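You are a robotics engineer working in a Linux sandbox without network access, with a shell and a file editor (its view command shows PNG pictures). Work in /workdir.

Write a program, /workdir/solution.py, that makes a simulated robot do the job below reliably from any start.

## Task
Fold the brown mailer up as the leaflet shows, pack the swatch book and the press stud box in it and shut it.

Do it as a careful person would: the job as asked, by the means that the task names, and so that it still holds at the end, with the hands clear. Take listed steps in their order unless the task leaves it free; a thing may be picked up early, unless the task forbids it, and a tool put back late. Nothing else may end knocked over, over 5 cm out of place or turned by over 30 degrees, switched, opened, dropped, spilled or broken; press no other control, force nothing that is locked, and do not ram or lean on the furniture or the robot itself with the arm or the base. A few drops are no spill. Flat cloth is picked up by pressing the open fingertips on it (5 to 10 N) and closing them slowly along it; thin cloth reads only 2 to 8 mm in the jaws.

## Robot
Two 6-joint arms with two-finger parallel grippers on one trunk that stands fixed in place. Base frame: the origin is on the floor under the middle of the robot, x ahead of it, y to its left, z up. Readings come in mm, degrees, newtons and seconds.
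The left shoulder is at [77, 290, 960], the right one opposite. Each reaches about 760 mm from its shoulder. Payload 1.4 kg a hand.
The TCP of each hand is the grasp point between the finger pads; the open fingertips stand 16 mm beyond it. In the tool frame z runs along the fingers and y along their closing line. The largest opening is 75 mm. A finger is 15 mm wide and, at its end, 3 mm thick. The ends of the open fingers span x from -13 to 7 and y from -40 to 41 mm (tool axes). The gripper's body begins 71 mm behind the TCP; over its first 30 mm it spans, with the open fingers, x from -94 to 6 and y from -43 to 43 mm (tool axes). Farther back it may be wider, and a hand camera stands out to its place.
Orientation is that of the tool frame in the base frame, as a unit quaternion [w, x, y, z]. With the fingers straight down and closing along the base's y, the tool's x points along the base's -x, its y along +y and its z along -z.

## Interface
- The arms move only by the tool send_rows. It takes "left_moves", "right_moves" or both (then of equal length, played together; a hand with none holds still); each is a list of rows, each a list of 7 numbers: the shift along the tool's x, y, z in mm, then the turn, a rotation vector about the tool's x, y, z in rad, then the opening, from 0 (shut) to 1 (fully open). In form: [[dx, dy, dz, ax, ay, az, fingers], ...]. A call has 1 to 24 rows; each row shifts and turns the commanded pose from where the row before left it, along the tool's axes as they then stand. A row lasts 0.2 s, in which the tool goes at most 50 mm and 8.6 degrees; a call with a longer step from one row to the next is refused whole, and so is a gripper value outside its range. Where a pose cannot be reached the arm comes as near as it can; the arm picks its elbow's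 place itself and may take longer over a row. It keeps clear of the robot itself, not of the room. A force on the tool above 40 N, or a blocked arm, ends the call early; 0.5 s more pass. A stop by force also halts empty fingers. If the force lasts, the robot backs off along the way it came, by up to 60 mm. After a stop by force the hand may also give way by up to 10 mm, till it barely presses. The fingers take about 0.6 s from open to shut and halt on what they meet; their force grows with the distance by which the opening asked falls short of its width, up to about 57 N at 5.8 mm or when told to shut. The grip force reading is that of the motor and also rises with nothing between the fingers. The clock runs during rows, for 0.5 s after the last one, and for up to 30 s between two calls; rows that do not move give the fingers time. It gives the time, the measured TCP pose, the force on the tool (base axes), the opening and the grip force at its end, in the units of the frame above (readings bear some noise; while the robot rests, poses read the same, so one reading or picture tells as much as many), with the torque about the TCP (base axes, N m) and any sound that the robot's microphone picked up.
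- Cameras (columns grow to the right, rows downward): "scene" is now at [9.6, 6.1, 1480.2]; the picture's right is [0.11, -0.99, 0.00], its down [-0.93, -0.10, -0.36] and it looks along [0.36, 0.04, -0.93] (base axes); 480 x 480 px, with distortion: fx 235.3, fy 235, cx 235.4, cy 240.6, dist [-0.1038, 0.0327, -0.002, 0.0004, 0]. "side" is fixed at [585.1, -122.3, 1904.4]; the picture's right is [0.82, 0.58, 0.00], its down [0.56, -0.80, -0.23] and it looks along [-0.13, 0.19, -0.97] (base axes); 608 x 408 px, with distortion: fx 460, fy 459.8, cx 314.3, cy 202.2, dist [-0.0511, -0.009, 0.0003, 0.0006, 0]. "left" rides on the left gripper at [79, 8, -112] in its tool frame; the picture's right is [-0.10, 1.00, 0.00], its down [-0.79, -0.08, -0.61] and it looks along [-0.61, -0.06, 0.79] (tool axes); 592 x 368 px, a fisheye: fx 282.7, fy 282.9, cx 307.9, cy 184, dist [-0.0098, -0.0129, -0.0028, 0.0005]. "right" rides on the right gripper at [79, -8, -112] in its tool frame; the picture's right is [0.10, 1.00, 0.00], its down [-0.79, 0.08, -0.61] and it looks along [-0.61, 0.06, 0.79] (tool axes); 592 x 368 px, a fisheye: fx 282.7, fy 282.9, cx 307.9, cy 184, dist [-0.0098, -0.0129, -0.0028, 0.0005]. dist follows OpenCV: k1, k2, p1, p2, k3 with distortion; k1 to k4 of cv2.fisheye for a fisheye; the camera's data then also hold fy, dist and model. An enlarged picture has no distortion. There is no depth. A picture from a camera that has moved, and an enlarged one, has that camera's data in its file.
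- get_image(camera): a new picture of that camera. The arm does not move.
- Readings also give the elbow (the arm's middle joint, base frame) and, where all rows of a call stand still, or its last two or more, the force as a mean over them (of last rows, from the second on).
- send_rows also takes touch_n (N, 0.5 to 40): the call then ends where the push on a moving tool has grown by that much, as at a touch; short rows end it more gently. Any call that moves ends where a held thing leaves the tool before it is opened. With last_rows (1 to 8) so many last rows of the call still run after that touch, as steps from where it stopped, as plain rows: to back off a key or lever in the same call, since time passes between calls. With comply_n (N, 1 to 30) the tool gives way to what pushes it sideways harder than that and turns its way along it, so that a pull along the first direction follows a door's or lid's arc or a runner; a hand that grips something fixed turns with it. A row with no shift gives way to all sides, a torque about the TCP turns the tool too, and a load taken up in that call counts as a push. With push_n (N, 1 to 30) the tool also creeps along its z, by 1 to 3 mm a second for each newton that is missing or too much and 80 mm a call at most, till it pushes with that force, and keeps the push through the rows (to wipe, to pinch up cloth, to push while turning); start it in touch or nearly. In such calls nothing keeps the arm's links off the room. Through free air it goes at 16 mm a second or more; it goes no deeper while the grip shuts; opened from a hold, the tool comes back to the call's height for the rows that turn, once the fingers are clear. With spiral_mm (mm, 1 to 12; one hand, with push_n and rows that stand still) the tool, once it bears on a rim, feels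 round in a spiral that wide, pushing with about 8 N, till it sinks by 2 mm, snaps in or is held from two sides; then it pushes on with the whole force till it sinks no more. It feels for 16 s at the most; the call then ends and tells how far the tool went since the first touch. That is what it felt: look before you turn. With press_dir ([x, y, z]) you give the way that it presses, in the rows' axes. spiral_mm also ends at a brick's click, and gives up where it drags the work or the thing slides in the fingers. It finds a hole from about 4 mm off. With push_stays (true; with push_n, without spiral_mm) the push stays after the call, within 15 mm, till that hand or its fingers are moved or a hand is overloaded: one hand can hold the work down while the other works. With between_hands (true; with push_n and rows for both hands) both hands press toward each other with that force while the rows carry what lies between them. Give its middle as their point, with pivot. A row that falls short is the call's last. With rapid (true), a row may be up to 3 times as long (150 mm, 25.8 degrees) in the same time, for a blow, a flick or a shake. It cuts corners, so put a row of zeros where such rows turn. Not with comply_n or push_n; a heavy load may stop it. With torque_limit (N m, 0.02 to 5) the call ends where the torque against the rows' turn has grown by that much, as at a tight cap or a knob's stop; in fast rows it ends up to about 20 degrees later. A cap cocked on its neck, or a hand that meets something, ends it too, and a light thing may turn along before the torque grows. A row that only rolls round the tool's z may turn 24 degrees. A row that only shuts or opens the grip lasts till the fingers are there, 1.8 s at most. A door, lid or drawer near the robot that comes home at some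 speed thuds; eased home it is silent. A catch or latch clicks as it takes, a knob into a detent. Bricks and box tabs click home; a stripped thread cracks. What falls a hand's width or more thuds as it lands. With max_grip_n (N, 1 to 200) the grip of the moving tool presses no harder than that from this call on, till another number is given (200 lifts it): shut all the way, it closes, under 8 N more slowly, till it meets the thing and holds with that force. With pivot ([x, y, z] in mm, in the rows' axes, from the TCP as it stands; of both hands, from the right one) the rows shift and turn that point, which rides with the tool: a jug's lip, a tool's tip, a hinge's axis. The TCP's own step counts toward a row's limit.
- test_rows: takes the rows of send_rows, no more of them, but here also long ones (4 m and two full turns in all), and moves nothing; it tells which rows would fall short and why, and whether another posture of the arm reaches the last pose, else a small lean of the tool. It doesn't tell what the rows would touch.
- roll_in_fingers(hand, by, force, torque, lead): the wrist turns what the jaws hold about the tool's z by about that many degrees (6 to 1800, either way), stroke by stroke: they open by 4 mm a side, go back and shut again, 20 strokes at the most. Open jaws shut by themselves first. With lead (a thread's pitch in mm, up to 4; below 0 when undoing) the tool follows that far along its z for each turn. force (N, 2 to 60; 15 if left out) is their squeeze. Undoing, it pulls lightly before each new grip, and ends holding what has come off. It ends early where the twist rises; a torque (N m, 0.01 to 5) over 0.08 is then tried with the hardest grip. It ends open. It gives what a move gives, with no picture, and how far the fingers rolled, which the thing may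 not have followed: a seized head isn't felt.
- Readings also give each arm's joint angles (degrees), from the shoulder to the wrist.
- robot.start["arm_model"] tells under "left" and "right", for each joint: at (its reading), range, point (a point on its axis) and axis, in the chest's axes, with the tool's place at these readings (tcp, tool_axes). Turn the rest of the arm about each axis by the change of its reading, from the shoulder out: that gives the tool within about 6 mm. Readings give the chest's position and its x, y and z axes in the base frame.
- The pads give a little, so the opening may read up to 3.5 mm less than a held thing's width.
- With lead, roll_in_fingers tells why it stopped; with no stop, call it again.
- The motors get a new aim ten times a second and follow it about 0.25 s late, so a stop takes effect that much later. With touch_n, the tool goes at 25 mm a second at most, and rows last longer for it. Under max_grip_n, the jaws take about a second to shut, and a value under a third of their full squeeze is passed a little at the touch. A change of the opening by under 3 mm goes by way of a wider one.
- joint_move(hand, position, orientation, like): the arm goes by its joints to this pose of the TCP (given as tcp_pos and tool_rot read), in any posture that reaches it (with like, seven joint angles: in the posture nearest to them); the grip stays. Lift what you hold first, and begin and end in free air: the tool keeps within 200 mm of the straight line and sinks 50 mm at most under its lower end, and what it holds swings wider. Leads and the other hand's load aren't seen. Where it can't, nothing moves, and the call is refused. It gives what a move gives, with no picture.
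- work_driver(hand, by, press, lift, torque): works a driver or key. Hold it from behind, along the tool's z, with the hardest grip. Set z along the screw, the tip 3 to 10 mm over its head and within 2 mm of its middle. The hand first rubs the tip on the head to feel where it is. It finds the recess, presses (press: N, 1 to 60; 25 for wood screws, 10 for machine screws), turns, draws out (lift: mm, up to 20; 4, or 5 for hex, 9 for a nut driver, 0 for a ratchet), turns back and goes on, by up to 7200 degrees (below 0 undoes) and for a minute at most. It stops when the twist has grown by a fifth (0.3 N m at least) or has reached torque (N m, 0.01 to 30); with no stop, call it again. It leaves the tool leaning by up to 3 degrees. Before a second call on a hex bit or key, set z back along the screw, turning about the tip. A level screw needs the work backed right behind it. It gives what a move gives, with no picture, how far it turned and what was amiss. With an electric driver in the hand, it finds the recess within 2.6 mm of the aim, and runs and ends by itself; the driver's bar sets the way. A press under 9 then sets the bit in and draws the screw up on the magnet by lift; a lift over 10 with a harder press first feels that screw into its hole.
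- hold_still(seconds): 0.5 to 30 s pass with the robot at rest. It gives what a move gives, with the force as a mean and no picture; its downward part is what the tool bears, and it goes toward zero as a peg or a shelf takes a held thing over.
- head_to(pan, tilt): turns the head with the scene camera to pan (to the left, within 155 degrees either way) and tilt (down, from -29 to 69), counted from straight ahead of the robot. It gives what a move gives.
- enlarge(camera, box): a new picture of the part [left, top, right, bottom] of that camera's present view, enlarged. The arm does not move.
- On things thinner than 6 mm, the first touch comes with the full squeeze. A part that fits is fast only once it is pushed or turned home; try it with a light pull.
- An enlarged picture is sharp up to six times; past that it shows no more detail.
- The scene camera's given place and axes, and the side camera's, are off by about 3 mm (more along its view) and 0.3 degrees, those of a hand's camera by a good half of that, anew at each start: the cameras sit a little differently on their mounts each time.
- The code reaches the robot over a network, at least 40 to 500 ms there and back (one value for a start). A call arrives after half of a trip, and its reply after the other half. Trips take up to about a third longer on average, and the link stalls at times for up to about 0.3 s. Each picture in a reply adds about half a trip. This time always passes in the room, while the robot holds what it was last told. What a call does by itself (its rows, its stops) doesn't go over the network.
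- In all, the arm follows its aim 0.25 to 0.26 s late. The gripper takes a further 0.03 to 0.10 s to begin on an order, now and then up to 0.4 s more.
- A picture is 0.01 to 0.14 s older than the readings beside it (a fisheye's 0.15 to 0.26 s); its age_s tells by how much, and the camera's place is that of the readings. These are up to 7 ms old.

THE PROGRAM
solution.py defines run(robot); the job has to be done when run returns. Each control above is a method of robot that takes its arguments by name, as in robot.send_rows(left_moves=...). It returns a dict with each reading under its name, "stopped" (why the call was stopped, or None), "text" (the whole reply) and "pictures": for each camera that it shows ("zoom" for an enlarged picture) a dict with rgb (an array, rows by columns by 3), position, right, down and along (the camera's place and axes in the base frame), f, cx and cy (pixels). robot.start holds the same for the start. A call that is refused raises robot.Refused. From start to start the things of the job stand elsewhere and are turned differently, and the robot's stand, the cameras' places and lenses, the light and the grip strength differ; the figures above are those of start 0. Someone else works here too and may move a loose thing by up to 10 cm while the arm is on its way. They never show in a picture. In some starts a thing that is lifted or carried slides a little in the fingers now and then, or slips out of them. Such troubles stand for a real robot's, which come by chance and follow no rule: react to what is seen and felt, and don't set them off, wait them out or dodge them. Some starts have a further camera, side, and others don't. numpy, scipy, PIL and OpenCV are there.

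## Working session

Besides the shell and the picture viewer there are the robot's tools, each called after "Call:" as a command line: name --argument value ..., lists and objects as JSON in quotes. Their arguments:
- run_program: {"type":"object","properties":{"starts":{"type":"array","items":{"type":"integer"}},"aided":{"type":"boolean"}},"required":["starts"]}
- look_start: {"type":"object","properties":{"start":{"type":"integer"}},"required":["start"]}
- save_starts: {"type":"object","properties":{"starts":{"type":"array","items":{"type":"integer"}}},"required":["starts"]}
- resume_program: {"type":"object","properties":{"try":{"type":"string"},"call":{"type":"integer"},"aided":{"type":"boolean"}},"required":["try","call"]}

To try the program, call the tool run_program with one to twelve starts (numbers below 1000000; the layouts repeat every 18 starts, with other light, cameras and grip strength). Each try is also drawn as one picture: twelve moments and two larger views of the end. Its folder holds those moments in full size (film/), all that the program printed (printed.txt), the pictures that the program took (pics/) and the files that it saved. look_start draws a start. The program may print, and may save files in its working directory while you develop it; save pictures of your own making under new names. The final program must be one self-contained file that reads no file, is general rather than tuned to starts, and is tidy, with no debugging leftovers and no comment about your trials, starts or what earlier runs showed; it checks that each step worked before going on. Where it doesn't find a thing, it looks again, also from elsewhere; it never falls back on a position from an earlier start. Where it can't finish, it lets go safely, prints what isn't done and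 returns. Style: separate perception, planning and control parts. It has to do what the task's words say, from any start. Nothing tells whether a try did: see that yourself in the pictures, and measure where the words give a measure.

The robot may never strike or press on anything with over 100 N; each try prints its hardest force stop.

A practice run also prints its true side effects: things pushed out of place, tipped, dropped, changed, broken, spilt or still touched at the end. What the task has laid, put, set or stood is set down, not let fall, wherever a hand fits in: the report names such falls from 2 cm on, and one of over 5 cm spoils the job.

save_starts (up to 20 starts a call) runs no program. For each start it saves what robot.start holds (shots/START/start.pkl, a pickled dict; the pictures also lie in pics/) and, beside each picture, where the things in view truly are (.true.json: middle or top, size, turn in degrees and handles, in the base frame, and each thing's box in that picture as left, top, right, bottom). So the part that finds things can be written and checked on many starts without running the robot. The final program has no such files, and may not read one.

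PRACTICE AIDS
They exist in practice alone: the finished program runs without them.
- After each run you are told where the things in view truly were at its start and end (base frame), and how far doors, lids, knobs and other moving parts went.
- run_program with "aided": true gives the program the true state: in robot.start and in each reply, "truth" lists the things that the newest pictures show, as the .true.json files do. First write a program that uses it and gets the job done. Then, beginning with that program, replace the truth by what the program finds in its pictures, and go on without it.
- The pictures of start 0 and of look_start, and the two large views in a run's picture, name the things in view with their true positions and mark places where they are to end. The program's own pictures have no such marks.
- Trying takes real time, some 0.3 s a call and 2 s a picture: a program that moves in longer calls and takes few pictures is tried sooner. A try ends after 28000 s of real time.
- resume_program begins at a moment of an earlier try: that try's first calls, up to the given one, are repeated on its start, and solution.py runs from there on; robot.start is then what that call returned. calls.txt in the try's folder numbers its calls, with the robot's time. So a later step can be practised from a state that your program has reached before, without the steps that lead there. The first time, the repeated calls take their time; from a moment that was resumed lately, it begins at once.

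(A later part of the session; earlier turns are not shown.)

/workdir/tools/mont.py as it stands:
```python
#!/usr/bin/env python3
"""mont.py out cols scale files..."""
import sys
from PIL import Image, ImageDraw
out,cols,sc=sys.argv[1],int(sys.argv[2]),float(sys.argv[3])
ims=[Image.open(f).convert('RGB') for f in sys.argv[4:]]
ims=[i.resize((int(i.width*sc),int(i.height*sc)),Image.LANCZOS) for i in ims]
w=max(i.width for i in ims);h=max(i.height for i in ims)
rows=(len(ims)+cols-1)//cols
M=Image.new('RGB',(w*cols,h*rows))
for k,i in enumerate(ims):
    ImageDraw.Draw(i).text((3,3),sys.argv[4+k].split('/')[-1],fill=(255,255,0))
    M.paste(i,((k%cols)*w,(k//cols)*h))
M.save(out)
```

```bash
cd /workdir && cat prog/h_ctl.py prog/e_watch.py && cat tools/harness.py tools/mk.py
```

```text
# =============================================================================
# Control
# =============================================================================

JOINT_LAG = vec(0.2, 0.75, 0.35, 0.35, 0.35, 0.35)    # degrees by which friction holds a joint back
JOINT_SAG = vec(0, 0.2, 0, 0.1, 0, 0)


class Arm:
    """Turns aims into rows, making up for the arm's errors, softness and friction."""

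    def __init__(self, hand, rig):
        self.hand, self.side, self.rig = hand, SIDE[hand], rig
        self.errors = ArmErrors(hand)
        self.way = np.zeros(6)
        self.command, self.unsure = self.read_pose(), True
        self.goal_joints = self.read_joints()
        self.aim = Aim(self.errors.tool(self.goal_joints), opening=self.width)

    def reading(self, name):
        return self.rig.readings[f"{self.hand}_{name}"]

    def read_pose(self):
        return Pose(self.reading("tcp_pos"), Rotation.from_quat(np.roll(self.reading("tool_rot"), -1)).as_matrix())

    def read_joints(self):
        """Joint angles that agree with the TCP reading, which is the finer of the two."""
        by_joints = forward(self.hand, np.delete(self.reading("joint angles"), 2))
        pose = self.read_pose()
        return inverse(self.hand, pose.nudged(by_joints.minus(pose) * (0, 0, 0, 0.5, 0.5, 0.5)))[0]

    @property
    def width(self):
        return float(self.reading("width"))

    @property
    def force(self):
        """What the tool exerts."""
        readings = self.rig.readings
        return -vec(*readings.get(f"{self.hand}_mean force", readings[f"{self.hand}_contact_force"]))

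    @property
    def pose(self):
        force = self.force
        return self.errors.tool(self.read_joints(), self.way[0], force if np.linalg.norm(force) > 2.5 else None)

    @property
    def tip(self):
        return self.pose(TIP)

    def joints_for(self, aim):
        """Joint readings for an aim; at the arm's limits the fingers turn or lean a little about their tips."""
        tip, R = aim.pose(TIP), aim.pose.R
        outward = from_rotvec(unit(np.cross(tip - arm_base(self.hand), EZ)))
        for _ in range(24):
            q, margin = self.errors.joints(tool_at(tip, R), aim.force)
            if margin > 0:
                return q
            R = (rz(-self.side * np.sign(q[5])) if abs(q[5]) > JOINT_HIGH[5] else outward) @ R
        q, margin = self.errors.joints(aim.pose, aim.force)
        if margin < -6:
            raise Failure(f"the {self.hand} arm does not reach {aim.pose.p.round()}")
        return q

    def command_for(self, aim):
        q = self.joints_for(aim)
        self.way = np.clip(self.way + (q - self.goal_joints) / 0.15, -1, 1)
        self.goal_joints = q
        self.aim = Aim(aim.pose, aim.force, self.aim.opening if aim.opening is None else aim.opening)
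        q = q + JOINT_LAG * self.way - JOINT_SAG + SERVO_GIVE * push_torques(self.hand, q, aim.force)
        q = np.clip(q, JOINT_LOW + 1, JOINT_HIGH - 1)
        q[2] = max(q[2], 24.0)
        return forward(self.hand, q)


def rows_through(pose, commands):
    """The rows that take the commanded pose from `pose` through `commands`."""
    rows = []
    for command in commands:
        step = command.pose.minus(pose)
        row = [*(step[:3] @ pose.R), *np.radians(step[3:] @ pose.R), np.clip(command.opening / FULL_OPENING, 0, 1)]
        rows.append([float(value) for value in row])
        pose = command.pose
    return rows


class Rig:
    """The robot: its two arms, its cameras and its latest readings."""

    def __init__(self, robot):
        self.robot = robot
        self.readings = robot.start
        self.left, self.right = Arm("left", self), Arm("right", self)
        self.arms = (self.left, self.right)
        self.clicks = 0

    def call(self, name, **arguments):
        try:
            reply = getattr(self.robot, name)(**arguments)
        except self.robot.Refused as refusal:
            raise Failure(f"the robot refused a call ({refusal})") from refusal
        if "left_tcp_pos" in reply:
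            self.readings = reply
        self.clicks += str(reply.get("heard", "")).count("click")
        return reply

    def picture(self, camera):
        return self.call("get_image", camera=camera)["pictures"][camera]

    def play(self, paths, rest=0):
        """Plays one aim a row for each arm in `paths`, then `rest` still rows."""
        self.send([{arm: Aim(arm.command_for(path[min(i, len(path) - 1)]), opening=arm.aim.opening)
                    for arm, path in paths.items()} for i in range(max(map(len, paths.values())) + rest)])

    def send(self, commands):
        """Sends commanded poses in steps that a row allows; goes on where a flap merely left the fingers."""
        steps, last = [], {arm: Aim(arm.command) for arm in commands[0]}
        for ends in commands:
            ways = [ends[arm].pose.minus(last[arm].pose) for arm in ends]
            parts = 1 + int(max(max(np.linalg.norm(way[:3]) / 46, np.linalg.norm(way[3:]) / 8.3) for way in ways))
            steps += [{arm: last[arm].toward(ends[arm], (k + 1) / parts) for arm in ends} for k in range(parts)]
            last = ends
        for part in np.array_split(np.arange(len(steps)), (len(steps) + 23) // 24):
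            rows = {f"{arm.hand}_moves": rows_through(arm.command, [steps[i][arm] for i in part]) for arm in last}
            stopped = self.call("send_rows", **rows)["stopped"]
            for arm in last:
                arm.command = steps[part[-1]][arm].pose
            if stopped:
                wanted = {arm: Aim(arm.command, opening=arm.aim.opening) for arm in self.arms}
                for arm in self.arms:
                    arm.command, arm.unsure = arm.read_pose(), True
                if "left the tool" not in stopped:
                    raise Failure(f"a move was {stopped}")
                done = part[0] + int(re.search(r"row (\d+)", stopped)[1])
                return self.send([wanted | step for step in steps[done - 1:] + steps[-1:]])

    def grip(self, arm, opening, force=200):
        """Opens or shuts the fingers on the spot; they press no harder than `force` from now on."""
        arm.aim.opening = opening
        rows = rows_through(arm.command, [Aim(arm.command, opening=opening)] * 2)
        self.call("send_rows", max_grip_n=force, **{f"{arm.hand}_moves": rows})

    def move(self, aims, speed=12.0, turn=5.0, rest=0):
        """Moves arms in step along straight lines through their lists of aims, at most `speed` mm a row."""
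        paths = {arm: [] for arm in aims}
        last = {arm: arm.aim for arm in aims}
        for i in range(max(map(len, aims.values()))):
            ends = {arm: way[min(i, len(way) - 1)] for arm, way in aims.items()}
            count = 1 + int(max(max(np.linalg.norm(ends[arm].pose(TIP) - last[arm].pose(TIP)) / speed,
                                    np.linalg.norm(ends[arm].pose.minus(last[arm].pose)[3:]) / turn,
                                    np.linalg.norm(ends[arm].force - last[arm].force) / 2.5) for arm in aims))
            for arm in aims:
                paths[arm] += [last[arm].toward(ends[arm], (k + 1) / count) for k in range(count)]
            last = ends
        self.play(paths, rest)

    def swing(self, aims, rest=0):
        """Moves arms through free air to their aims, evenly in their joints."""
        for arm in aims:
            if arm.unsure:
                self.rebase(arm)
        ends = {arm: arm.joints_for(aim) for arm, aim in aims.items()}
        count = 2 + int(max(max(np.abs(ends[arm] - arm.goal_joints).max() / 7,
                                np.linalg.norm(aims[arm].pose.p - arm.aim.pose.p) / 35) for arm in aims))
        self.play({arm: [Aim(arm.errors.tool(q), opening=aim.opening)
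                         for q in np.linspace(arm.goal_joints, ends[arm], count + 1)[1:-1]] + [aim]
                   for arm, aim in aims.items()}, rest)

    def lift(self, arm, height):
        self.move({arm: [Aim(arm.aim.pose), Aim(arm.aim.pose.shifted(height * EZ))]})

    def perform(self, arm, frame, strokes):
        """Plays planned strokes with one arm; `frame` is the frame they were planned in."""
        for stroke in strokes:
            aims = [planned.placed(frame, arm.side) for planned in stroke.aims]
            if stroke.kind == "swing":
                self.swing({arm: aims[0]})
            elif stroke.kind == "line":
                self.move({arm: aims}, **stroke.pace)
            elif stroke.kind == "lift":
                self.lift(arm, stroke.height)
            elif stroke.kind == "jaws":
                self.grip(arm, stroke.opening, stroke.force)
            elif stroke.kind == "wait":
                self.call("hold_still", seconds=stroke.seconds)
            elif stroke.kind == "feel" and arm.width < stroke.width:
                raise Failure(f"the {arm.hand} hand is empty")

    def let_go(self, arm):
        """Frees a hand from wherever a step broke off: it eases, opens a little, backs out and rises."""
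        pose = arm.pose
        arm.aim, arm.goal_joints = Aim(pose, opening=arm.width), arm.read_joints()
        back = backed_off(pose, 50)
        self.move({arm: [Aim(pose, opening=min(arm.width + 10 * (arm.width > 1), FULL_OPENING))]}, rest=3)
        self.move({arm: [Aim(back), Aim(back.shifted(EZ * shortfall(back(TIP)[2], TABLE_Z + 110)))]})
        arm.unsure = True

    def rebase(self, arm):
        """Makes the robot's own commanded pose known again; the hand has to be in free air."""
        pose = arm.read_pose()
        self.call("joint_move", hand=arm.hand, position=pose.p.tolist(),
                  orientation=np.roll(Rotation.from_matrix(pose.R).as_quat(), 1).tolist(),
                  like=list(arm.reading("joint angles")))
        arm.command, arm.unsure = pose, False
        arm.goal_joints = inverse(arm.hand, pose)[0]
        arm.aim = Aim(arm.errors.tool(arm.goal_joints), opening=arm.aim.opening)


class Watcher:
    """Keeps track of the room, the mailer and the items with the robot's cameras."""

    def __init__(self, rig):
        self.rig = rig
        self.scene = self.room = self.mailer = None

    def close_up(self, points, margin=0):
        """An enlarged scene picture that holds the given points."""
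        pixels = self.scene.project(points)
        middle = (pixels.min(0) + pixels.max(0)) / 2
        half = max(np.ptp(pixels, axis=0).max() / 2 + margin, 38)
        box = np.clip(np.r_[middle - half, middle + half], 0, self.scene.rgb.shape[0] - 1)
        reply = self.rig.call("enlarge", camera="scene", box=[int(v) for v in box])
        return View(reply["pictures"]["zoom"], self.scene.pose)

    def survey(self):
        """Finds the flat blank, corrects the scene camera's pose by it, and finds the table and the leaflet."""
        for pan, tilt in ((0, 60), (0, 68), (15, 55), (-15, 55)):
            self.rig.call("head_to", pan=pan, tilt=tilt)
            self.scene = View(self.rig.picture("scene"))
            rough, _ = search_blank(self.scene)
            view = self.close_up(rough(flat(OUTLINE)))
            level = fit_blank(view, rough, (20, 20, 0.01, 0.001, 0.001, 5), (20, 10, 5, 3))[0]
            seen, _, agreeing = fit_blank(view, level, (5, 5, 5, 0.3, 0.3, 1), (3, 3))
            if agreeing > 120:
                break
        else:
            raise Failure("no flat mailer was found")
        self.mailer = Mailer(on_table(*seen.p[:2], seen.heading))
        self.scene.pose = self.mailer.pose @ seen.inv() @ self.scene.pose
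        corner = table_corner(self.scene)
        self.room = Room(corner, find_leaflet(self.scene, corner))

    def expect(self, angles):
        self.mailer = self.mailer.changed(angles)

    def look(self, ranges=None):
        """Measures the mailer's place and the creases in `ranges`; searches wider if it is not where it was."""
        hands = [body for arm in self.rig.arms for body in hand_solids(arm.hand, arm.pose, arm.width)]
        fit = MailerFit(self.close_up(self.mailer.corners(), 10), hands)
        found = fit.follow(self.mailer, ranges or {})
        agreement = fit.agreement(found)
        if agreement < 0.66:
            wide = MailerFit(self.close_up(self.mailer.corners(), 40), hands)
            rough = wide.slide(wide.slide(self.mailer, 120, 40), 40, 16)
            fit = MailerFit(self.close_up(rough.corners(), 10), hands)
            moved = fit.follow(rough, ranges or {})
            if fit.agreement(moved) > agreement:
                found, agreement = moved, fit.agreement(moved)
        if agreement < 0.5:
            raise Failure("the mailer does not look as it should")
        self.mailer = found.changed(pose=on_table(*found.pose.p[:2], found.pose.heading))
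        return self.mailer

    def locate(self, item):
        """The item's pose on the table, or None."""
        view = View(self.rig.picture("scene"), self.scene.pose)
        for spot in item_spots(view, item, self.room.corner):
            pose = find_item(self.close_up(spot + block((-110, -110, 0), (110, 110, 0))), item, spot)
            if pose:
                return pose
        return None

    def locate_by_hand(self, arm, item, near):
        return find_item(View(self.rig.picture(arm.hand), arm.pose @ arm.errors.camera), item, near)

    def holds(self, item):
        """Whether the item is seen through the open top of the mailer."""
        opening = self.mailer.pose([[(x, y, 62) for x in range(-54, 55, 2)] for y in range(-90, 91, 2)])
        view = self.close_up(opening.reshape(-1, 3))
        colours = sample(cv2.GaussianBlur(view.rgb, (0, 0), 1), view.project(opening))
        return (item.colour(colours) > 1).mean() > 0.035


# ---- development harness ----
import pickle, base64, zlib, traceback, sys, io, time
np.set_printoptions(precision=1, suppress=True, linewidth=200, legacy='1.25')
def say(*a): print(*[round(float(x),2) if isinstance(x,(float,np.floating)) else x for x in a],file=_OUT,flush=True)
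ABBR={'front wall':'F','back wall':'B','lid':'lid','tuck flap':'tuck'}
for _n in('left','right'):
    for _a,_b in(('front ear','fe'),('back ear','be'),('outer wall','o'),('wall top','t'),('inner wall','i'),('lid wing','w')): ABBR[_n+' '+_a]=_n[0].upper()+_b
LONG={(n[0].upper()+''.join(w[0] for w in n.split()[1:]) if ' ' in n else {'front':'F','back':'B'}.get(n,n)):n for n in PANELS if n!='floor'}
class Spy:
    def __init__(s,robot,n): s._r=robot;s.start=robot.start;s.Refused=robot.Refused;s.n=n;s.log=[];s.last={}
    def __getattr__(s,name):
        def f(**k):
            s.n+=1;r=getattr(s._r,name)(**k);s.last=r
            s.log.append((s.n,name,k,{x:({c:{u:w for u,w in p.items() if u!='rgb'} for c,p in y.items()} if x=='pictures' else y) for x,y in r.items()}))
            odd=[l for l in r['text'].split('\n') if any(w in l for w in('short','heard','stopped'))]
            if odd: say('  #',s.n,*[o[:110] for o in odd])
            return r
        return f
def truth():
    T={}
    for t in SPY.last.get('truth') or []:
        if 'moves' in t: T[ABBR[t['name'][13:]]]=t['now']
        elif 'centre' in t: T[t['name']]=t
    return T
def keep(label): cv2.imwrite('pk_%03d_%s.jpg'%(SPY.n,label.replace(' ','_')),list(SPY.last['pictures'].values())[0]['rgb'][...,::-1],[1,96])
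def patch(cls,name):
    def deco(f): old=getattr(cls,name);setattr(cls,name,lambda *a,**k:f(old,*a,**k))
    return deco
@patch(MailerFit,'agreement')
def _(old,s,m): global AG;AG=old(s,m);return AG
@patch(Watcher,'look')
def _(old,s,ranges=None):
    before=s.mailer;LOOKS.append((SPY.n+1,before.pose.p,before.pose.heading,before.angles,ranges,(s.scene.pose.p,s.scene.pose.R),[(a.hand,a.pose.p,a.pose.R,a.width) for a in s.rig.arms]))
    try: return old(s,ranges)
    finally:
        m=s.mailer;T=truth();t=T.get('brown mailer');keep('look');e=m.pose.minus(on_table(*t['centre'][:2],t['yaw']+90))[[0,1,5]].round() if t else ''
        say('[%d]'%SPY.n,'%.0f,%.0f,%.0f'%(*m.pose.p[:2],m.pose.heading),e,'%.2f'%AG,*[f"{k}={m[n]:.0f}"+(f"({T[k]:.0f})" if abs(T.get(k,m[n])-m[n])>3 else '') for k,n in LONG.items() if n in(ranges or{}) or abs(T.get(k,m[n])-m[n])>(8 if k[1:] not in('t','i') else 14)])
def _item(s,how,item,p):
    t=truth().get(item.name);keep(how);say('[%d]'%SPY.n,how,item.name[:5],p and np.r_[p.p[:2],p.heading].round(),p and t and np.r_[p.p[:2]-t['centre'][:2],wrap(p.heading-t['yaw'],180)].round());return p
@patch(Watcher,'locate')
def _(old,s,item): return _item(s,'loc',item,old(s,item))
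@patch(Watcher,'locate_by_hand')
def _(old,s,arm,item,near): return _item(s,'hand',item,old(s,arm,item,near))
@patch(Watcher,'holds')
def _(old,s,item):
    r=old(s,item);t=truth().get(item.name);keep('holds');say('[%d]'%SPY.n,'holds',r,t and(s.mailer.pose.inv()(t['centre']).round(),t['yaw'],t['tilt']));return r
@patch(Watcher,'survey')
def _(old,s):
    old(s);l=find_leaflet(s.scene,s.room.corner);g=working_pose(s.room);pickle.dump(s.scene.data,open('scene.pkl','wb'))
    say('survey',s.mailer.pose.p[:2],s.mailer.pose.heading,s.room.corner,l and np.r_[l.p[:2],l.heading],'goal',g.p[:2],g.heading)
_fae=fit_arm_errors
def fit_arm_errors(h,shots,b): r=_fae(h,shots,b);say('cal',len(shots),r[1],r[0].params[:9].round());return r
@patch(Rig,'perform')
def _(old,s,arm,frame,strokes):
    name=getattr(strokes,'__name__','')
    for i,st in enumerate(strokes):
        old(s,arm,frame,[st])
        print(SPY.n,arm.hand[0],name,i,st.kind,'tip',frame.inv()(arm.tip).round(),'err',((arm.tip-arm.aim.pose(TIP))@frame.R).round(),'F',arm.force@frame.R,'w',arm.width,file=_DET,flush=True)
        if (name,i) in PEEK: peek(f'{name}{i}')
def peek(label):
    w=JOB.watcher;w.close_up(w.mailer.pose(block((-110,-150,0),(130,150,100))));keep(label);T=truth()
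    print('   ',label,*[f'{k}={T[k]:.0f}' for k in LONG if abs(T.get(k,0))>1.5],file=_DET,flush=True)
class _P(pickle.Pickler):
    def persistent_id(s,o):
        if isinstance(o,Spy): return 'robot'
        if isinstance(o,type) and globals().get(o.__name__) is o and o.__name__!='Rotation': return o.__name__
        if isinstance(o,np.ndarray) and o.size>50000: return o.shape
class _U(pickle.Unpickler):
    def persistent_load(s,i): return SPY if i=='robot' else np.zeros(i,'f') if isinstance(i,tuple) else globals()[i]
def run(robot):
    global _OUT,_DET,SPY,JOB,LOOKS
    _OUT=open('out.txt','w');_DET=open('det.txt','w');SPY=Spy(robot,0);LOOKS=[];first=0
    try:
        if STATE:
            SPY.n,first,b=pickle.loads(zlib.decompress(base64.b64decode(STATE)));JOB=_U(io.BytesIO(b)).load()
            if 'left_tcp_pos' in robot.start: JOB.rig.readings=robot.start
        else: JOB=Job(SPY)
        if 'experiment' in globals(): experiment(JOB)
        for i,(name,step) in list(enumerate(JOB.steps()))[first:LAST+1]:
            def logged():
                try: return step()
                except Failure as f: say('!! FAIL',SPY.n,f);raise
            t=JOB.attempt(logged,TRIES)
            if t: say('!! GAVE UP',name,t);break
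            b=io.BytesIO();_P(b).dump(JOB);pickle.dump((SPY.n,i+1,b.getvalue()),open(f'ck_{i}.pkl','wb'));say('== CK',i,name[:22],'call',SPY.n,'t',JOB.rig.readings['time_s'])
    except Exception:
        say(*[l.strip()[-40:] for l in traceback.format_exc().split("\n") if l.startswith("  File")],traceback.format_exc()[-200:])
    pickle.dump(SPY.log,open('log.pkl','wb'));pickle.dump(LOOKS,open('looks.pkl','wb'))
PEEK={('lift_ear',3),('raise_by_ear',6),('bend_front',3),('bend_back',4),('raise_side_wall',4),('roll_over',3),('roll_over',4),('roll_over',5),('lay_in',5),('fold_wing',3),('fold_tuck',5),('take_lid',3),('press_lid',0),('press_lid',2)}
#!/usr/bin/env python3
"""mk.py final | mk.py LAST TRIES [run_glob ck [exp]] -> solution.py"""
import sys,glob,zlib,base64,pickle
src='\n\n\n'.join(open(f).read().strip('\n') for f in sorted(glob.glob('/workdir/prog/[a-z]_*.py')))+'\n';a=sys.argv[1:]
if a[0]!='final':
    st=''
    if len(a)>2:
        run=glob.glob(f'/workdir/runs/{a[2]}')[0];b=open(f'{run}/ck_{a[3]}.pkl','rb').read();print('resume',run.split('/')[-1],'call',pickle.loads(b)[0]);st=base64.b64encode(zlib.compress(b)).decode()
    src+=open('/workdir/tools/harness.py').read()+f'\nSTATE="{st}";LAST={a[0]};TRIES={a[1]}\n'+(open(a[4]).read() if len(a)>4 else '')
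compile(src,'solution.py','exec');open('/workdir/solution.py','w').write(src)
```

```bash
cd /workdir && ls runs/046_start31 | head -80 | tr '\n' ' '; echo; awk '$1>=203' runs/046_start31/det.txt | cut -c1-190 | head -90
```

```text
calls.txt ck_0.pkl ck_1.pkl ck_2.pkl ck_3.pkl ck_4.pkl ck_5.pkl det.txt film film.png log.pkl looks.pkl out.txt pics pk_045_look.jpg pk_046_look.jpg pk_048_loc.jpg pk_050_loc.jpg pk_052_hand.jpg pk_063_loc.jpg pk_065_loc.jpg pk_067_hand.jpg pk_082_look.jpg pk_089_look.jpg pk_091_look.jpg pk_099_lift_ear3.jpg pk_107_raise_by_ear6.jpg pk_119_bend_front3.jpg pk_123_look.jpg pk_127_look.jpg pk_132_lift_ear3.jpg pk_140_raise_by_ear6.jpg pk_151_look.jpg pk_158_bend_back4.jpg pk_160_look.jpg pk_167_look.jpg pk_176_look.jpg pk_184_look.jpg pk_193_look.jpg pk_199_raise_side_wall4.jpg pk_201_look.jpg pk_204_look.jpg pk_209_look.jpg pk_211_look.jpg pk_213_look.jpg pk_219_roll_over3.jpg pk_221_roll_over4.jpg pk_223_roll_over5.jpg pk_227_look.jpg pk_240_look.jpg pk_249_raise_side_wall4.jpg pk_251_look.jpg pk_257_roll_over3.jpg pk_259_roll_over4.jpg pk_261_roll_over5.jpg pk_267_look.jpg pk_280_look.jpg pk_289_roll_over3.jpg pk_291_roll_over4.jpg pk_293_roll_over5.jpg pk_299_look.jpg printed.txt scene.pkl solution.py 
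    lift_ear3 Rfe=35
    raise_by_ear6 F=32 Rfe=38
    bend_front3 F=138 Lfe=-7 Rfe=-8
    lift_ear3 F=82 Rbe=3
    raise_by_ear6 F=82 B=38 Rbe=39
    bend_back4 F=82 lid=13 tuck=2 Lbe=-4
    raise_side_wall4 F=72 B=72 lid=2 Lfe=80 Lbe=79 Lo=64 Lt=8 Li=7 Rfe=78 Rbe=74
203 r leave_inside 1 swing tip [ -10. -169.  118.] err [0. 1. 3.] F [-1.1  0.5  0.7] w 0.0
205 r press_ears 0 swing tip [ -2. -80. 111.] err [-1. -2. -2.] F [ 2.  -0.4 -0.9] w 70.3
206 r press_ears 1 line tip [ -1. -80.  72.] err [-1. -2. -1.] F [ 0.6  0.  -0.4] w 70.3
207 r press_ears 2 line tip [  1. -80.  66.] err [ 2. -2. -1.] F [-0.7  1.  -4.4] w 70.2
208 r press_ears 3 line tip [  2. -81.  59.] err [ 2. -8.  0.] F [  1.3   3.2 -15. ] w 31.1
210 r  0 line tip [  1. -80.  56.] err [ 3. -7.  1.] F [  1.6   3.1 -14.7] w 23.1
212 r  0 line tip [  0. -79.  55.] err [ 3. -6.  2.] F [  1.3   2.6 -13.9] w 17.9
214 l roll_over 0 swing tip [ -2. 282.  79.] err [-0.  1.  3.] F [ 0.5 -0.2  0.2] w 56.4
215 l roll_over 1 line tip [ -2. 277.  12.] err [ 0.  1. -3.] F [ 0.5  0.5 -1.5] w 56.4
216 l roll_over 2 line tip [ -4. 261.  11.] err [-2.  3. -3.] F [ 3.1 -1.6 -4.7] w 56.4
218 l roll_over 3 line tip [ 1. 85. 60.] err [3. 3. 1.] F [-0.6 -0.8 -2.5] w 48.4
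    roll_over3 F=89 Lfe=90 Lbe=90 Lo=90 Lt=82 Li=11 Rfe=83 Rbe=79
220 l roll_over 4 line tip [-2. 93. 21.] err [0. 0. 0.] F [-0.  -0.4 -2.5] w 25.0
    roll_over4 F=89 B=86 Lfe=90 Lbe=89 Lo=89 Lt=98 Li=63 Rfe=84 Rbe=79
222 l roll_over 5 line tip [ 1. 97. 22.] err [ 4. -3.  7.] F [-0.5  0.4 -9.5] w 8.8
    roll_over5 F=89 B=86 Lfe=90 Lbe=90 Lo=90 Lt=75 Li=105 Rfe=84 Rbe=80
224 l leave_wall 0 line tip [ -4. 100.  21.] err [-1. -0.  1.] F [ 0.2 -0.   0.9] w 37.8
225 l leave_wall 1 line tip [-22. 100. 112.] err [-2. -0.  2.] F [ 0.7 -0.8  0.7] w 37.8
226 l leave_wall 2 swing tip [ -1. 231. 119.] err [-1.  1. -1.] F [ 0.7  0.4 -1. ] w 37.8
228 l seat_wall 0 swing tip [  9. 100. 101.] err [-1.  0.  1.] F [-0.7  0.2  0.1] w 35.8
229 l seat_wall 1 line tip [ 25. 100.  28.] err [-3. -0. -2.] F [ 0.5  0.2 -0.1] w 35.8
230 l seat_wall 2 line tip [ 26. 100.  25.] err [-2. -0. -1.] F [ 0.2 -0.7 -0.4] w 17.8
231 l seat_wall 3 line tip [27. 98. 24.] err [-1. -2. -0.] F [ 0.8 -0.3 -1.3] w 9.1
232 l seat_wall 4 line tip [31. 99. 24.] err [ 3. -1.  9.] F [  3.7  -1.6 -11.2] w 9.4
233 l seat_wall 5 line tip [32. 98. 26.] err [ 4. -2. 11.] F [  3.4  -1.1 -16.3] w 9.4
234 l seat_wall 6 line tip [35. 98. 28.] err [ 7. -2. 13.] F [  2.3  -1.3 -23.2] w 9.4
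235 l seat_wall 7 line tip [29. 99. 22.] err [ 1. -1.  2.] F [-0.1  0.1  0.7] w 36.4
236 l seat_wall 8 line tip [ 11. 100. 102.] err [1. 0. 2.] F [ 0.7 -0.3  0.3] w 36.4
237 l seat_wall 9 swing tip [ -3. 230. 119.] err [-3. -0. -1.] F [ 1.  -0.1  0.8] w 36.4
238 r  0 lift tip [ -5. -75. 112.] err [-2. -2. -1.] F [ 0.1  0.5 -0.1] w 19.1
239 r  1 swing tip [   1. -229.  122.] err [1. 1. 2.] F [ 1.2 -0.2 -0.1] w 19.1
241 l clamp_wall 0 swing tip [-19. 102. 114.] err [1. 2. 4.] F [-0.1  0.6 -1.1] w 36.4
242 l clamp_wall 1 line tip [-5. 98. 31.] err [-2. -2.  1.] F [ 0.2  0.1 -1.6] w 36.4
243 l clamp_wall 2 line tip [-1. 98. 24.] err [ 2. -2.  9.] F [  1.6  -0.9 -15.3] w 8.8
244 r raise_side_wall 0 swing tip [   2. -262.   62.] err [-0. -3.  0.] F [0.8 1.1 0.3] w 59.9
245 r raise_side_wall 1 line tip [  -1. -259.    9.] err [-3. -3. -1.] F [ 0.6  0.  -0.4] w 59.9
246 r raise_side_wall 2 line tip [  -2. -249.    2.] err [-4. -2.  0.] F [ 1.2  4.  -3.3] w 59.8
247 r raise_side_wall 3 line tip [  -4. -232.    8.] err [-4. -0.  1.] F [ 0.6  0.9 -1.1] w 60.1
248 r raise_side_wall 4 line tip [  -1. -150.   98.] err [-1. -3. -1.] F [-1.   1.5  0.6] w 59.9
    raise_side_wall4 F=87 Lfe=90 Lbe=90 Lo=90 Lt=90 Li=90 Rfe=86 Rbe=85 Ro=62 Rt=8 Ri=7
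250 r raise_side_wall 5 line tip [   2. -253.   50.] err [ 2. -2.  3.] F [-0.6  0.7  0. ] w 59.9
252 r roll_over 0 swing tip [  -3. -283.   79.] err [-1. -2.  2.] F [-1.7  0.2  0. ] w 55.9
253 r roll_over 1 line tip [  -5. -277.   14.] err [-3. -1. -1.] F [-0.5 -0.7  0.3] w 55.9
254 r roll_over 2 line tip [  -5. -260.   12.] err [-3. -1. -1.] F [-0.8 -0.5 -0.2] w 55.9
256 r roll_over 3 line tip [ -2. -84.  59.] err [-0. -2.  0.] F [-0.5  0.2 -2.1] w 49.0
    roll_over3 F=87 Lfe=90 Lbe=90 Lo=90 Lt=90 Li=90 Rfe=90 Rbe=90 Ro=90 Rt=82 Ri=11
258 r roll_over 4 line tip [ -3. -93.  22.] err [-1.  1.  1.] F [-0.1 -0.  -2.6] w 24.4
    roll_over4 F=87 Lfe=90 Lbe=90 Lo=90 Lt=90 Li=90 Rfe=90 Rbe=90 Ro=90 Rt=94 Ri=66
260 r roll_over 5 line tip [ -1. -97.  24.] err [2. 3. 9.] F [  0.6   0.5 -10.8] w 8.8
    roll_over5 F=86 Lfe=90 Lbe=90 Lo=90 Lt=90 Li=90 Rfe=90 Rbe=90 Ro=90 Rt=69 Ri=111
262 r leave_wall 0 line tip [ -3. -99.  24.] err [0. 1. 4.] F [ 0.7 -0.4  0.4] w 38.0
263 r leave_wall 1 line tip [ -22. -101.  110.] err [-2. -1. -0.] F [0.5 0.6 1.3] w 37.8
264 r leave_wall 2 swing tip [  -6. -231.  121.] err [-6. -1.  1.] F [0.6 0.2 0.1] w 37.8
281 l clamp_wall 0 swing tip [-22.  99. 109.] err [-2. -1. -1.] F [ 0.5 -1.2  0.2] w 36.0
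282 l clamp_wall 1 line tip [ -4. 100.  31.] err [-1.  0.  1.] F [ 0.9 -0.3 -0.8] w 36.0
283 l clamp_wall 2 line tip [-0. 99. 23.] err [ 3. -1.  8.] F [  1.6  -0.5 -14.9] w 8.8
284 r roll_over 0 swing tip [  -1. -282.   77.] err [ 1. -1.  1.] F [ 1.1  0.2 -0.7] w 56.4
285 r roll_over 1 line tip [  -2. -276.   14.] err [-1. -0. -1.] F [ 0.   0.1 -0.4] w 56.4
286 r roll_over 2 line tip [  -3. -260.   11.] err [-1. -2. -2.] F [ 2.4  1.8 -4.6] w 56.4
288 r roll_over 3 line tip [ -8. -89.  71.] err [-6. -7. 12.] F [  7.6   3.9 -16.7] w 48.4
    roll_over3 F=86 Lfe=90 Lbe=90 Lo=90 Lt=89 Li=91 Rfe=84 Rbe=87 Ro=51 Rt=63 Ri=55
290 r roll_over 4 line tip [ 14. -91.  64.] err [16.  2. 43.] F [ 12.5   4.1 -26.3] w 26.8
    roll_over4 F=87 Lfe=90 Lbe=90 Lo=90 Lt=89 Li=91 Rfe=86 Rbe=88 Ro=51 Rt=59 Ri=60
292 r roll_over 5 line tip [ 16. -85.  65.] err [19. 15. 50.] F [ 13.4   1.7 -32.5] w 14.2
    roll_over5 F=87 Lfe=90 Lbe=90 Lo=90 Lt=89 Li=91 Rfe=84 Rbe=84 Ro=47 Rt=61 Ri=60
294 r leave_wall 0 line tip [ 19. -78.  68.] err [22. 22. 48.] F [  7.5  -0.2 -14.2] w 38.0
295 r leave_wall 1 line tip [ -20. -101.  110.] err [ 0. -1.  0.] F [ 0.4 -0.   0.8] w 38.1
296 r leave_wall 2 swing tip [  -0. -229.  119.] err [-0.  1. -1.] F [0.6 0.7 0.7] w 38.1
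```

```bash
cd /workdir && tail -22 runs/046_start31/out.txt | cut -c1-170; for s in 28 27; do echo $s; grep -A1 -E "roll_over [345]|seat_wall [3456]" runs/046_start$s/det.txt | grep -v '^--' | head -24| cut -c1-150; grep heard runs/046_start$s/out.txt; done; python3 tools/mont.py pics/m.png 3 0.8 runs/046_start31/pk_2{19,21,23,57,59,61}_roll*.jpg
```

```text
== CK 3 fold the back wall up call 161 t 393.9
[167] 407,6,6 [-1. -4.  0.] 0.95 F=81 B=81 Rfe=-0 Rbe=-0(3)
[176] 407,7,6 [-1. -3.  0.] 0.95 F=74 B=75 Rfe=78 Rbe=73
[184] 407,7,7 [-1. -3.  1.] 0.94 F=74 B=75 Lfe=-1 Lbe=-5(-1)
[193] 407,7,6 [-1. -3.  0.] 0.93 F=72 B=73 Lfe=80 Lbe=75
[201] 407,7,7 [-1. -3.  1.] 0.94 Lo=30
== CK 4 fold the ears in call 203 t 515.4
[204] 407,7,7 [-1. -4.  1.] 0.92 F=72 B=72
[209] 408,7,7 [-0. -4. -0.] 0.95 F=87 B=81
[211] 408,7,7 [-0. -4. -0.] 0.93 F=88 B=84
[213] 408,7,7 [-0. -4. -0.] 0.95 F=88 B=86
[227] 408,7,7 [-0. -4. -0.] 0.90 Lo=89
  # 231 heard: click, click
== CK 5 lock the left side wal call 239 t 599.8
[240] 408,7,7 [-0. -4.  1.] 0.92 F=88 B=87
[251] 409,6,6 [-0. -4.  0.] 0.90 Ro=27
[267] 409,6,6 [-0. -4.  0.] 0.49 Ro=90 Rt=90(53) Ri=90(61)
!! FAIL 267 the mailer does not look as it should
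[280] 408,9,6 [ 0. -4.  0.] 0.69 F=85 B=86 Ro=91(50) Rt=90(53) Ri=90(61)
[299] 420,15,9 [ 0. -5.  0.] 0.65 Ro=42 Rt=91(53) Ri=91(61)
!! FAIL 299 the right outer panel stands at 42 degrees
!! GAVE UP lock the right side wall the right outer panel stands at 42 degrees
28
260 l roll_over 3 line tip [ 0. 85. 57.] err [ 2.  4. -2.] F [-0.1 -1.1 -2.5] w 48.3
    roll_over3 F=89 Lfe=90 Lbe=90 Lo=90 Lt=86 Li=11 Rfe=81 Rbe=78
262 l roll_over 4 line tip [-2. 93. 22.] err [ 0. -0.  1.] F [ 0.5 -0.4 -2.8] w 25.2
    roll_over4 F=89 B=87 Lfe=90 Lbe=89 Lo=89 Lt=98 Li=62 Rfe=81 Rbe=79
264 l roll_over 5 line tip [ 1. 96. 23.] err [ 4. -4.  8.] F [  1.2  -0.2 -13. ] w 8.8
    roll_over5 F=89 B=87 Lfe=90 Lbe=90 Lo=90 Lt=70 Li=110 Rfe=83 Rbe=80
275 l seat_wall 3 line tip [ 28. 100.  24.] err [0. 0. 0.] F [ 1.4 -0.4 -2.4] w 8.8
276 l seat_wall 4 line tip [31. 99. 23.] err [ 3. -1.  8.] F [  2.6  -1.9 -10.4] w 9.2
278 l seat_wall 5 line tip [34. 95. 25.] err [ 6. -5. 10.] F [  1.9  -0.7 -15.4] w 9.5
279 l seat_wall 6 line tip [33. 94. 24.] err [ 5. -6.  9.] F [  0.3  -0.3 -18.6] w 9.5
280 l seat_wall 7 line tip [30. 99. 22.] err [ 2. -1.  2.] F [-0.7  0.1  0.4] w 36.4
303 r roll_over 3 line tip [ -1. -84.  59.] err [ 1. -2. -0.] F [-0.6 -0.2 -2.2] w 49.0
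    roll_over3 F=86 Lfe=90 Lbe=90 Lo=90 Lt=89 Li=91 Rfe=89 Rbe=89 Ro=89 Rt=82 Ri=11
305 r roll_over 4 line tip [ -3. -93.  20.] err [-1.  0. -1.] F [ 0.   0.1 -2. ] w 24.5
    roll_over4 F=86 B=85 Lfe=90 Lbe=90 Lo=90 Lt=89 Li=91 Rfe=89 Rbe=89 Ro=89 Rt=94 Ri=67
307 r roll_over 5 line tip [  1. -96.  22.] err [4. 4. 7.] F [  0.2  -0.5 -10.7] w 8.8
    roll_over5 F=86 Lfe=90 Lbe=90 Lo=90 Lt=89 Li=91 Rfe=90 Rbe=90 Ro=90 Rt=69 Ri=111
333 r roll_over 3 line tip [ -9. -90.  70.] err [-7. -8. 11.] F [  8.5   4.  -17.8] w 48.6
    roll_over3 F=86 Lfe=90 Lbe=90 Lo=90 Lt=88 Li=92 Rfe=83 Rbe=84 Ro=49 Rt=62 Ri=56
335 r roll_over 4 line tip [ 20. -94.  64.] err [22. -1. 43.] F [ 11.9   3.9 -26.5] w 25.2
    roll_over4 F=87 Lfe=90 Lbe=90 Lo=90 Lt=88 Li=92 Rfe=83 Rbe=83 Ro=45 Rt=65 Ri=55
  # 276 heard: click, click
27
236 l roll_over 3 line tip [-2. 84. 57.] err [-0.  2. -2.] F [-0.4 -0.7 -2.4] w 48.3
    roll_over3 F=87 Lfe=90 Lbe=90 Lo=90 Lt=86 Li=11 Rfe=86 Rbe=84
238 l roll_over 4 line tip [-2. 94. 23.] err [-0.  0.  2.] F [ 1.3 -1.3 -5.2] w 24.5
    roll_over4 F=87 B=87 Lfe=90 Lbe=90 Lo=90 Lt=98 Li=61 Rfe=87 Rbe=84
240 l roll_over 5 line tip [-2. 96. 24.] err [ 1. -4.  9.] F [  3.6  -5.1 -17.1] w 18.4
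    roll_over5 F=87 B=86 Lfe=90 Lbe=90 Lo=90 Lt=80 Li=86 Rfe=87 Rbe=85
249 l seat_wall 3 line tip [ 26. 101.  27.] err [-2.  1.  3.] F [ 1.9 -1.3 -3.4] w 9.7
250 l seat_wall 4 line tip [ 29. 101.  24.] err [1. 1. 9.] F [  4.7  -2.5 -10.8] w 9.3
251 l seat_wall 5 line tip [31. 99. 26.] err [ 3. -1. 11.] F [  2.7  -1.7 -15.2] w 9.3
252 l seat_wall 6 line tip [32. 98. 27.] err [ 4. -2. 12.] F [  1.4  -1.2 -20.9] w 9.3
253 l seat_wall 7 line tip [ 28. 100.  24.] err [ 0. -0.  4.] F [ 0.2 -0.1  0.7] w 36.5
274 r roll_over 3 line tip [  0. -84.  58.] err [ 2. -3. -1.] F [-0.8  0.6 -2.3] w 48.8
    roll_over3 F=86 Lfe=90 Lbe=90 Lo=90 Lt=85 Li=95 Rfe=90 Rbe=90 Ro=90 Rt=84 Ri=11
277 r roll_over 4 line tip [  1. -93.  24.] err [3. 0. 2.] F [ 0.3 -0.5 -3.6] w 24.7
    roll_over4 F=86 Lfe=90 Lbe=90 Lo=90 Lt=85 Li=95 Rfe=90 Rbe=90 Ro=90 Rt=98 Ri=62
279 r roll_over 5 line tip [  1. -96.  24.] err [4. 4. 9.] F [  3.6   4.4 -16.8] w 17.7
    roll_over5 F=86 Lfe=90 Lbe=90 Lo=90 Lt=85 Li=95 Rfe=90 Rbe=90 Ro=90 Rt=79 Ri=88
306 r roll_over 3 line tip [ -8. -87.  72.] err [-6. -5. 13.] F [  8.5   4.2 -18.9] w 48.5
    roll_over3 F=86 Lfe=90 Lbe=90 Lo=90 Lt=85 Li=95 Rfe=86 Rbe=89 Ro=52 Rt=65 Ri=53
  # 250 heard: click, click
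```

View /workdir/pics/m.png

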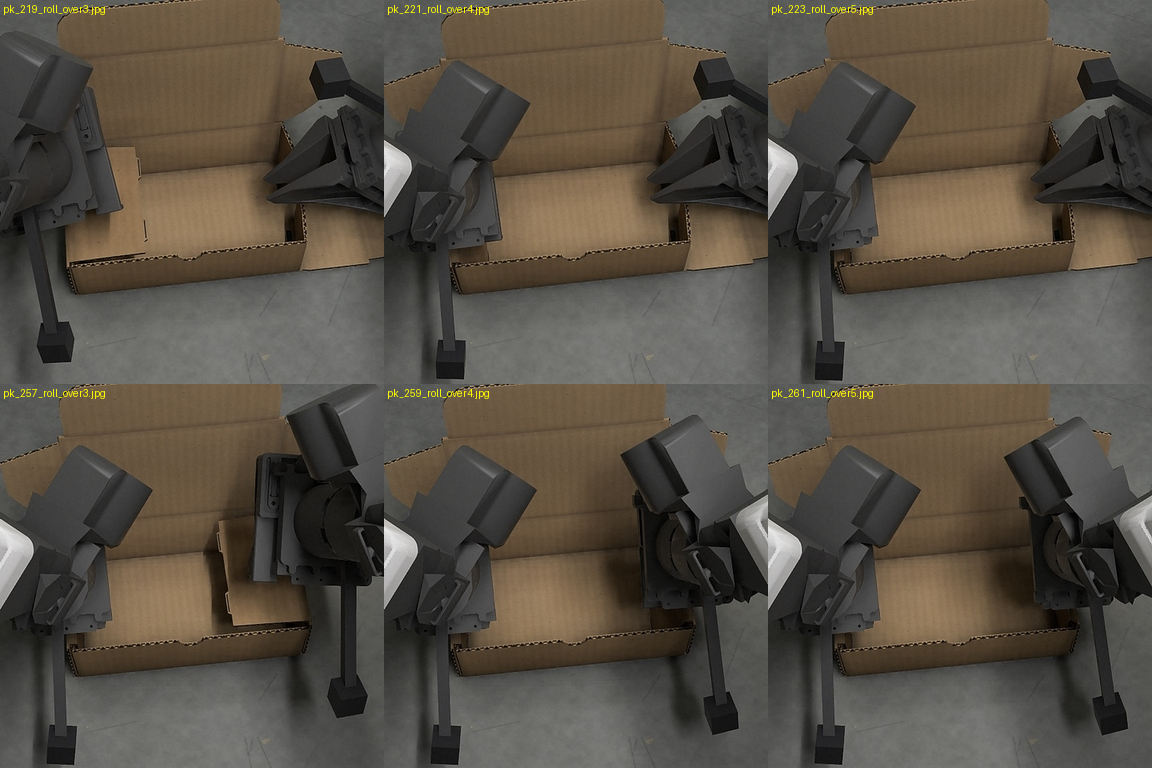

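```bash
cd /workdir && cat > tools/lg.py <<'E'
import sys,pickle,glob
run=glob.glob('/workdir/runs/'+sys.argv[1])[0];a,b=map(int,sys.argv[2:4]);h=sys.argv[4] if len(sys.argv)>4 else 'left'
for n,name,k,r in pickle.load(open(run+'/log.pkl','rb')):
    if a<=n<=b and f'{h}_width' in r:
        rows=k.get(h+'_moves') or []
        print(n,name,r['time_s'],len(rows),[round(x[6]*75) for x in rows[:1]+rows[-1:]],{x:y for x,y in k.items() if x in('max_grip_n',)},'w',r[h+'_width'],'g',r[h+'_grip_force'],'F',r[h+'_contact_force'],r.get('stopped'),r.get('heard'))
E
python3 tools/lg.py 046_start27 235 251; echo; python3 tools/lg.py 046_start31 217 232; echo; python3 tools/lg.py 046_start27 272 281 right; grep -c . runs/046_start27/calls.txt; grep max_grip runs/046_start27/calls.txt | cut -c1-100
```

```text
235 send_rows 525.7 18 [56, 56] {} w 56.2 g 0.2 F [-0.2, 0.9, 0.4] None None
236 send_rows 529.9 18 [56, 49] {} w 48.3 g 0.1 F [1.5, 0.8, 2.7] None None
238 send_rows 534.0 17 [46, 25] {} w 24.5 g 2.5 F [-1.2, 0.6, 5.1] None None
240 send_rows 537.4 13 [18, 7] {} w 18.4 g 50.5 F [-3.7, 5.0, 18.4] None None
242 send_rows 540.0 8 [7, 38] {} w 38.2 g 0.0 F [-0.3, -0.2, -0.3] None None
243 send_rows 542.2 8 [38, 38] {} w 38.2 g 0.1 F [-0.2, -0.1, -0.4] None None
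244 send_rows 543.9 5 [38, 38] {} w 38.2 g 0.0 F [-0.9, 0.6, 0.1] None None
246 send_rows 547.4 9 [36, 36] {} w 36.3 g 0.1 F [1.7, -0.7, 0.2] None None
247 send_rows 549.4 7 [36, 36] {} w 36.3 g 0.1 F [0.3, -0.3, -0.3] None None
248 send_rows 550.7 1 [18, 18] {} w 18.2 g 0.0 F [0.1, 1.4, 0.5] None None
249 send_rows 551.9 3 [9, 9] {} w 9.7 g 8.3 F [-1.5, 1.6, 3.5] None None
250 send_rows 553.5 5 [9, 9] {} w 9.3 g 6.8 F [-3.7, 1.8, 12.0] None click, click
251 send_rows 555.1 5 [9, 9] {} w 9.3 g 6.2 F [-2.4, 1.3, 15.1] None None

217 send_rows 549.1 18 [56, 56] {} w 56.4 g 0.0 F [-1.4, 1.2, -0.4] None None
218 send_rows 553.6 18 [56, 49] {} w 48.4 g 0.2 F [0.2, 0.8, 2.0] None None
220 send_rows 558.5 17 [46, 25] {} w 25.0 g 1.2 F [0.5, 0.8, 3.2] None None
222 send_rows 562.6 13 [18, 7] {} w 8.8 g 30.1 F [0.7, -0.9, 9.2] None None
224 send_rows 566.0 8 [7, 38] {} w 37.8 g 0.0 F [-0.6, 0.4, 0.1] None None
225 send_rows 568.5 8 [38, 38] {} w 37.8 g 0.0 F [-0.8, 0.7, -0.7] None None
226 send_rows 570.4 5 [38, 38] {} w 37.8 g 0.0 F [-0.6, -0.5, 1.0] None None
228 send_rows 574.6 9 [36, 36] {} w 35.8 g 0.0 F [0.7, -0.1, -0.1] None None
229 send_rows 576.9 7 [36, 36] {} w 35.8 g 0.0 F [-0.5, -0.3, 0.1] None None
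230 send_rows 578.0 1 [18, 18] {} w 17.8 g 0.0 F [-0.3, 0.7, 0.4] None None
231 send_rows 580.4 3 [9, 9] {} w 9.1 g 26.7 F [-0.7, 1.0, 0.5] None click, click
232 send_rows 582.4 5 [9, 9] {} w 9.4 g 6.7 F [-3.1, 1.2, 9.5] None None

272 send_rows 603.0 2 [56, 56] {} w 55.9 g 0.1 F [0.2, 0.1, 0.2] None None
273 send_rows 607.2 18 [56, 56] {} w 55.9 g 0.1 F [-0.2, -1.3, -1.1] None None
274 send_rows 611.4 18 [56, 49] {} w 48.8 g 0.1 F [0.3, 0.0, 1.7] None None
276 send_rows 615.4 17 [46, 25] {} w 24.9 g 1.8 F [-0.2, -0.3, 0.4] stopped in row 17 (right hand): the held thing left the tool; the commanded pose is now the measured one None
277 send_rows 616.6 3 [25, 25] {} w 24.7 g 1.6 F [-0.3, 0.5, 3.6] None None
279 send_rows 619.9 13 [18, 7] {} w 17.7 g 48.2 F [-3.0, -4.2, 16.7] None None
281 send_rows 622.6 8 [7, 38] {} w 38.0 g 0.9 F [-0.3, 0.7, -0.1] None None
318
```

```bash
cd /workdir && cat runs/046_start23/out.txt | cut -c1-150; cat prog/d_room.py | sed -n '/^def brownness\|^BOOK\|^def item_spots/,$p'; sed -n '/^class Aim/,/^def working_pose/p' prog/f_plan.py; python3 tools/mont.py pics/m.png 2 1 runs/046_start23/pk_0{65,84}_hand.jpg
```

```text
survey [453.1 114.3] -6.54 [ 346. -314.] [724. 346.   0.] goal [410.   0.] 0.0
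cal 8 8 [  0.   0.  -1.  -3.  -1.   1. -15.   4.   5.]
cal 7 7 [-0.  0. -1. -1. -1. -1. -3. -5.  5.]
[43] 452,114,-6 [-4. -3.  1.] 0.80
== CK 0 measure the mailer and call 43 t 80.6
[44] 452,114,-7 [-4. -3.  0.] 0.79
[46] loc swatc [530. 513.  62.] [-2. -3. -0.]
[48] loc press [ 628. -119.   72.] [-2. -3. -0.]
[50] hand swatc [526. 512.  61.] [-6. -4. -1.]
[61] loc press [ 628. -119.   72.] [-2. -3. -0.]
[63] loc swatc [514. 505. 106.] [-2. -2.  1.]
[65] hand press None None
!! FAIL 65 the press stud box is not where it was
[76] 452,114,-7 [-4. -3.  0.] 0.79
[78] loc swatc [514. 505. 106.] [-2. -2.  1.]
[80] loc press [ 628. -119.   72.] [-2. -3. -0.]
[82] loc swatc [513. 505. 106.] [-3. -2.  1.]
[84] hand press None None
!! FAIL 84 the press stud box is not where it was
!! GAVE UP slide the mailer to where both hands reach it the press stud box is not where it was
BOOK = Item("swatch book", (110, 49, 17), 7, leather_red)
STUD_BOX = Item("press stud box", (85, 52, 18), 1, tin_blue)


def item_spots(view, item, corner, count=3):
    """The places on the table that stand out most in an item's colour."""
    xs, ys = (np.arange(start - 40, start + size, 4.0) for start, size in zip(corner, TABLE_SIZE))
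    rgb, shown = top_view(view, xs, ys, TABLE_Z + item.size[2])
    colour = np.float32(np.clip(item.colour(rgb) - np.median(item.colour(rgb)), 0, 2) * shown)
    score = cv2.GaussianBlur(colour, (0, 0), 6) - cv2.GaussianBlur(colour, (0, 0), 16)
    score[:10], score[:, :10] = 0, 0
    for _ in range(count):
        row, column = np.unravel_index(score.argmax(), score.shape)
        cv2.circle(score, (int(column), int(row)), 20, 0, -1)
        yield vec(xs[row], ys[column], TABLE_Z)


def find_item(view, item, near):
    """The pose of an item that lies flat at the height of the point `near`, or None if it is not seen whole."""
    low, base, top, eye = near[:2] - 130, near[2], near[2] + item.size[2], view.pose.p
    rgb, shown = top_view(view, low[0] + np.arange(260), low[1] + np.arange(260), top)
    colour = item.colour(cv2.GaussianBlur(rgb, (0, 0), 1))
    mask = np.uint8((colour > np.clip(np.median(colour), -0.4, 0.4) + 1) & shown)
    mask = cv2.morphologyEx(cv2.medianBlur(mask, 3), cv2.MORPH_CLOSE, np.ones((9, 9)))
    around = np.array([(cos(a), sin(a)) for a in range(0, 360, 5)]).T

    def misfit(x, hull):
        corners = Pose((x[0], x[1], base), rz(x[2]))(item.corners) - eye
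        shadow = eye[:2] + corners[:, :2] * (top - eye[2]) / corners[:, 2:]
        swell = (hull @ around).max(0) - (shadow @ around).max(0)
        return swell - np.clip(swell.mean(), -1, 2)

    best = (1.8, None)
    for contour in cv2.findContours(mask, cv2.RETR_EXTERNAL, cv2.CHAIN_APPROX_SIMPLE)[0]:
        hull = np.float32(cv2.convexHull(contour)[:, 0, ::-1] + low)
        if 0.6 < cv2.contourArea(hull) / item.size[:2].prod() < 2.5:
            centre, (a, b), angle = cv2.minAreaRect(hull)
            fit = least_squares(misfit, [*centre, angle + 90 * (b > a)], args=(hull,), loss="soft_l1", diff_step=1e-5)
            if np.abs(fit.fun).mean() < best[0]:
                best = (np.abs(fit.fun).mean(), Pose((*fit.x[:2], base), rz(fit.x[2])))
    return best[1]


class Aim:
    """What a hand is to do at one moment: its true pose, the force it exerts, its opening in mm."""

    def __init__(self, pose, force=NO_FORCE, opening=None):
        self.pose, self.force, self.opening = pose, np.asarray(force, float), opening

    def toward(self, other, share):
        turn = from_rotvec(to_rotvec(other.pose.R @ self.pose.R.T) * share)
        tip = self.pose(TIP) + (other.pose(TIP) - self.pose(TIP)) * share
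        return Aim(tool_at(tip, turn @ self.pose.R), self.force + (other.force - self.force) * share, other.opening)

    def placed(self, frame, side):
        """An aim that was planned for the left hand in `frame`, for the hand on `side` and in the base frame."""
        mirror = np.diag([1.0, side, 1.0])
        pose = Pose(mirror @ self.pose.p, mirror @ self.pose.R @ mirror)
        return Aim(frame @ pose, frame.R @ mirror @ self.force, self.opening)


def aim(point, R, force=NO_FORCE, opening=None, at=TIP):
    return Aim(tool_at(point, R, vec(*at)), force, opening)


def backed_off(pose, distance):
    return pose @ Pose((0, 0, -distance))


# ---- laying the work out ----------------------------------------------------

BLANK_MIDDLE = vec(35, 0, 0)
WORK_EXTREMES = vec((290, 88, 0), (210, 145, 0), (221, 163, 190), (160, 229, 118), (140, 300, 54), (172, 358, 158),
                    (166, 401, 206), (-166, 322, 141), (-206, 52, 115), (-211, -179, 125), (-203, -256, 145))
LOW_HAND_ZONES = [flat([(x0, y0), (x1, y0), (x1, y1), (x0, y1)]) for x0, x1, y0, y1 in (
    (-65, 65, -365, 365), (-112, 112, -280, 280), (-150, 295, -160, 160), (112, 230, -250, 0), (230, 295, -285, 0))]


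def shortfall(value, wanted):
    return np.maximum(wanted - value, 0)


def working_pose(room):
```

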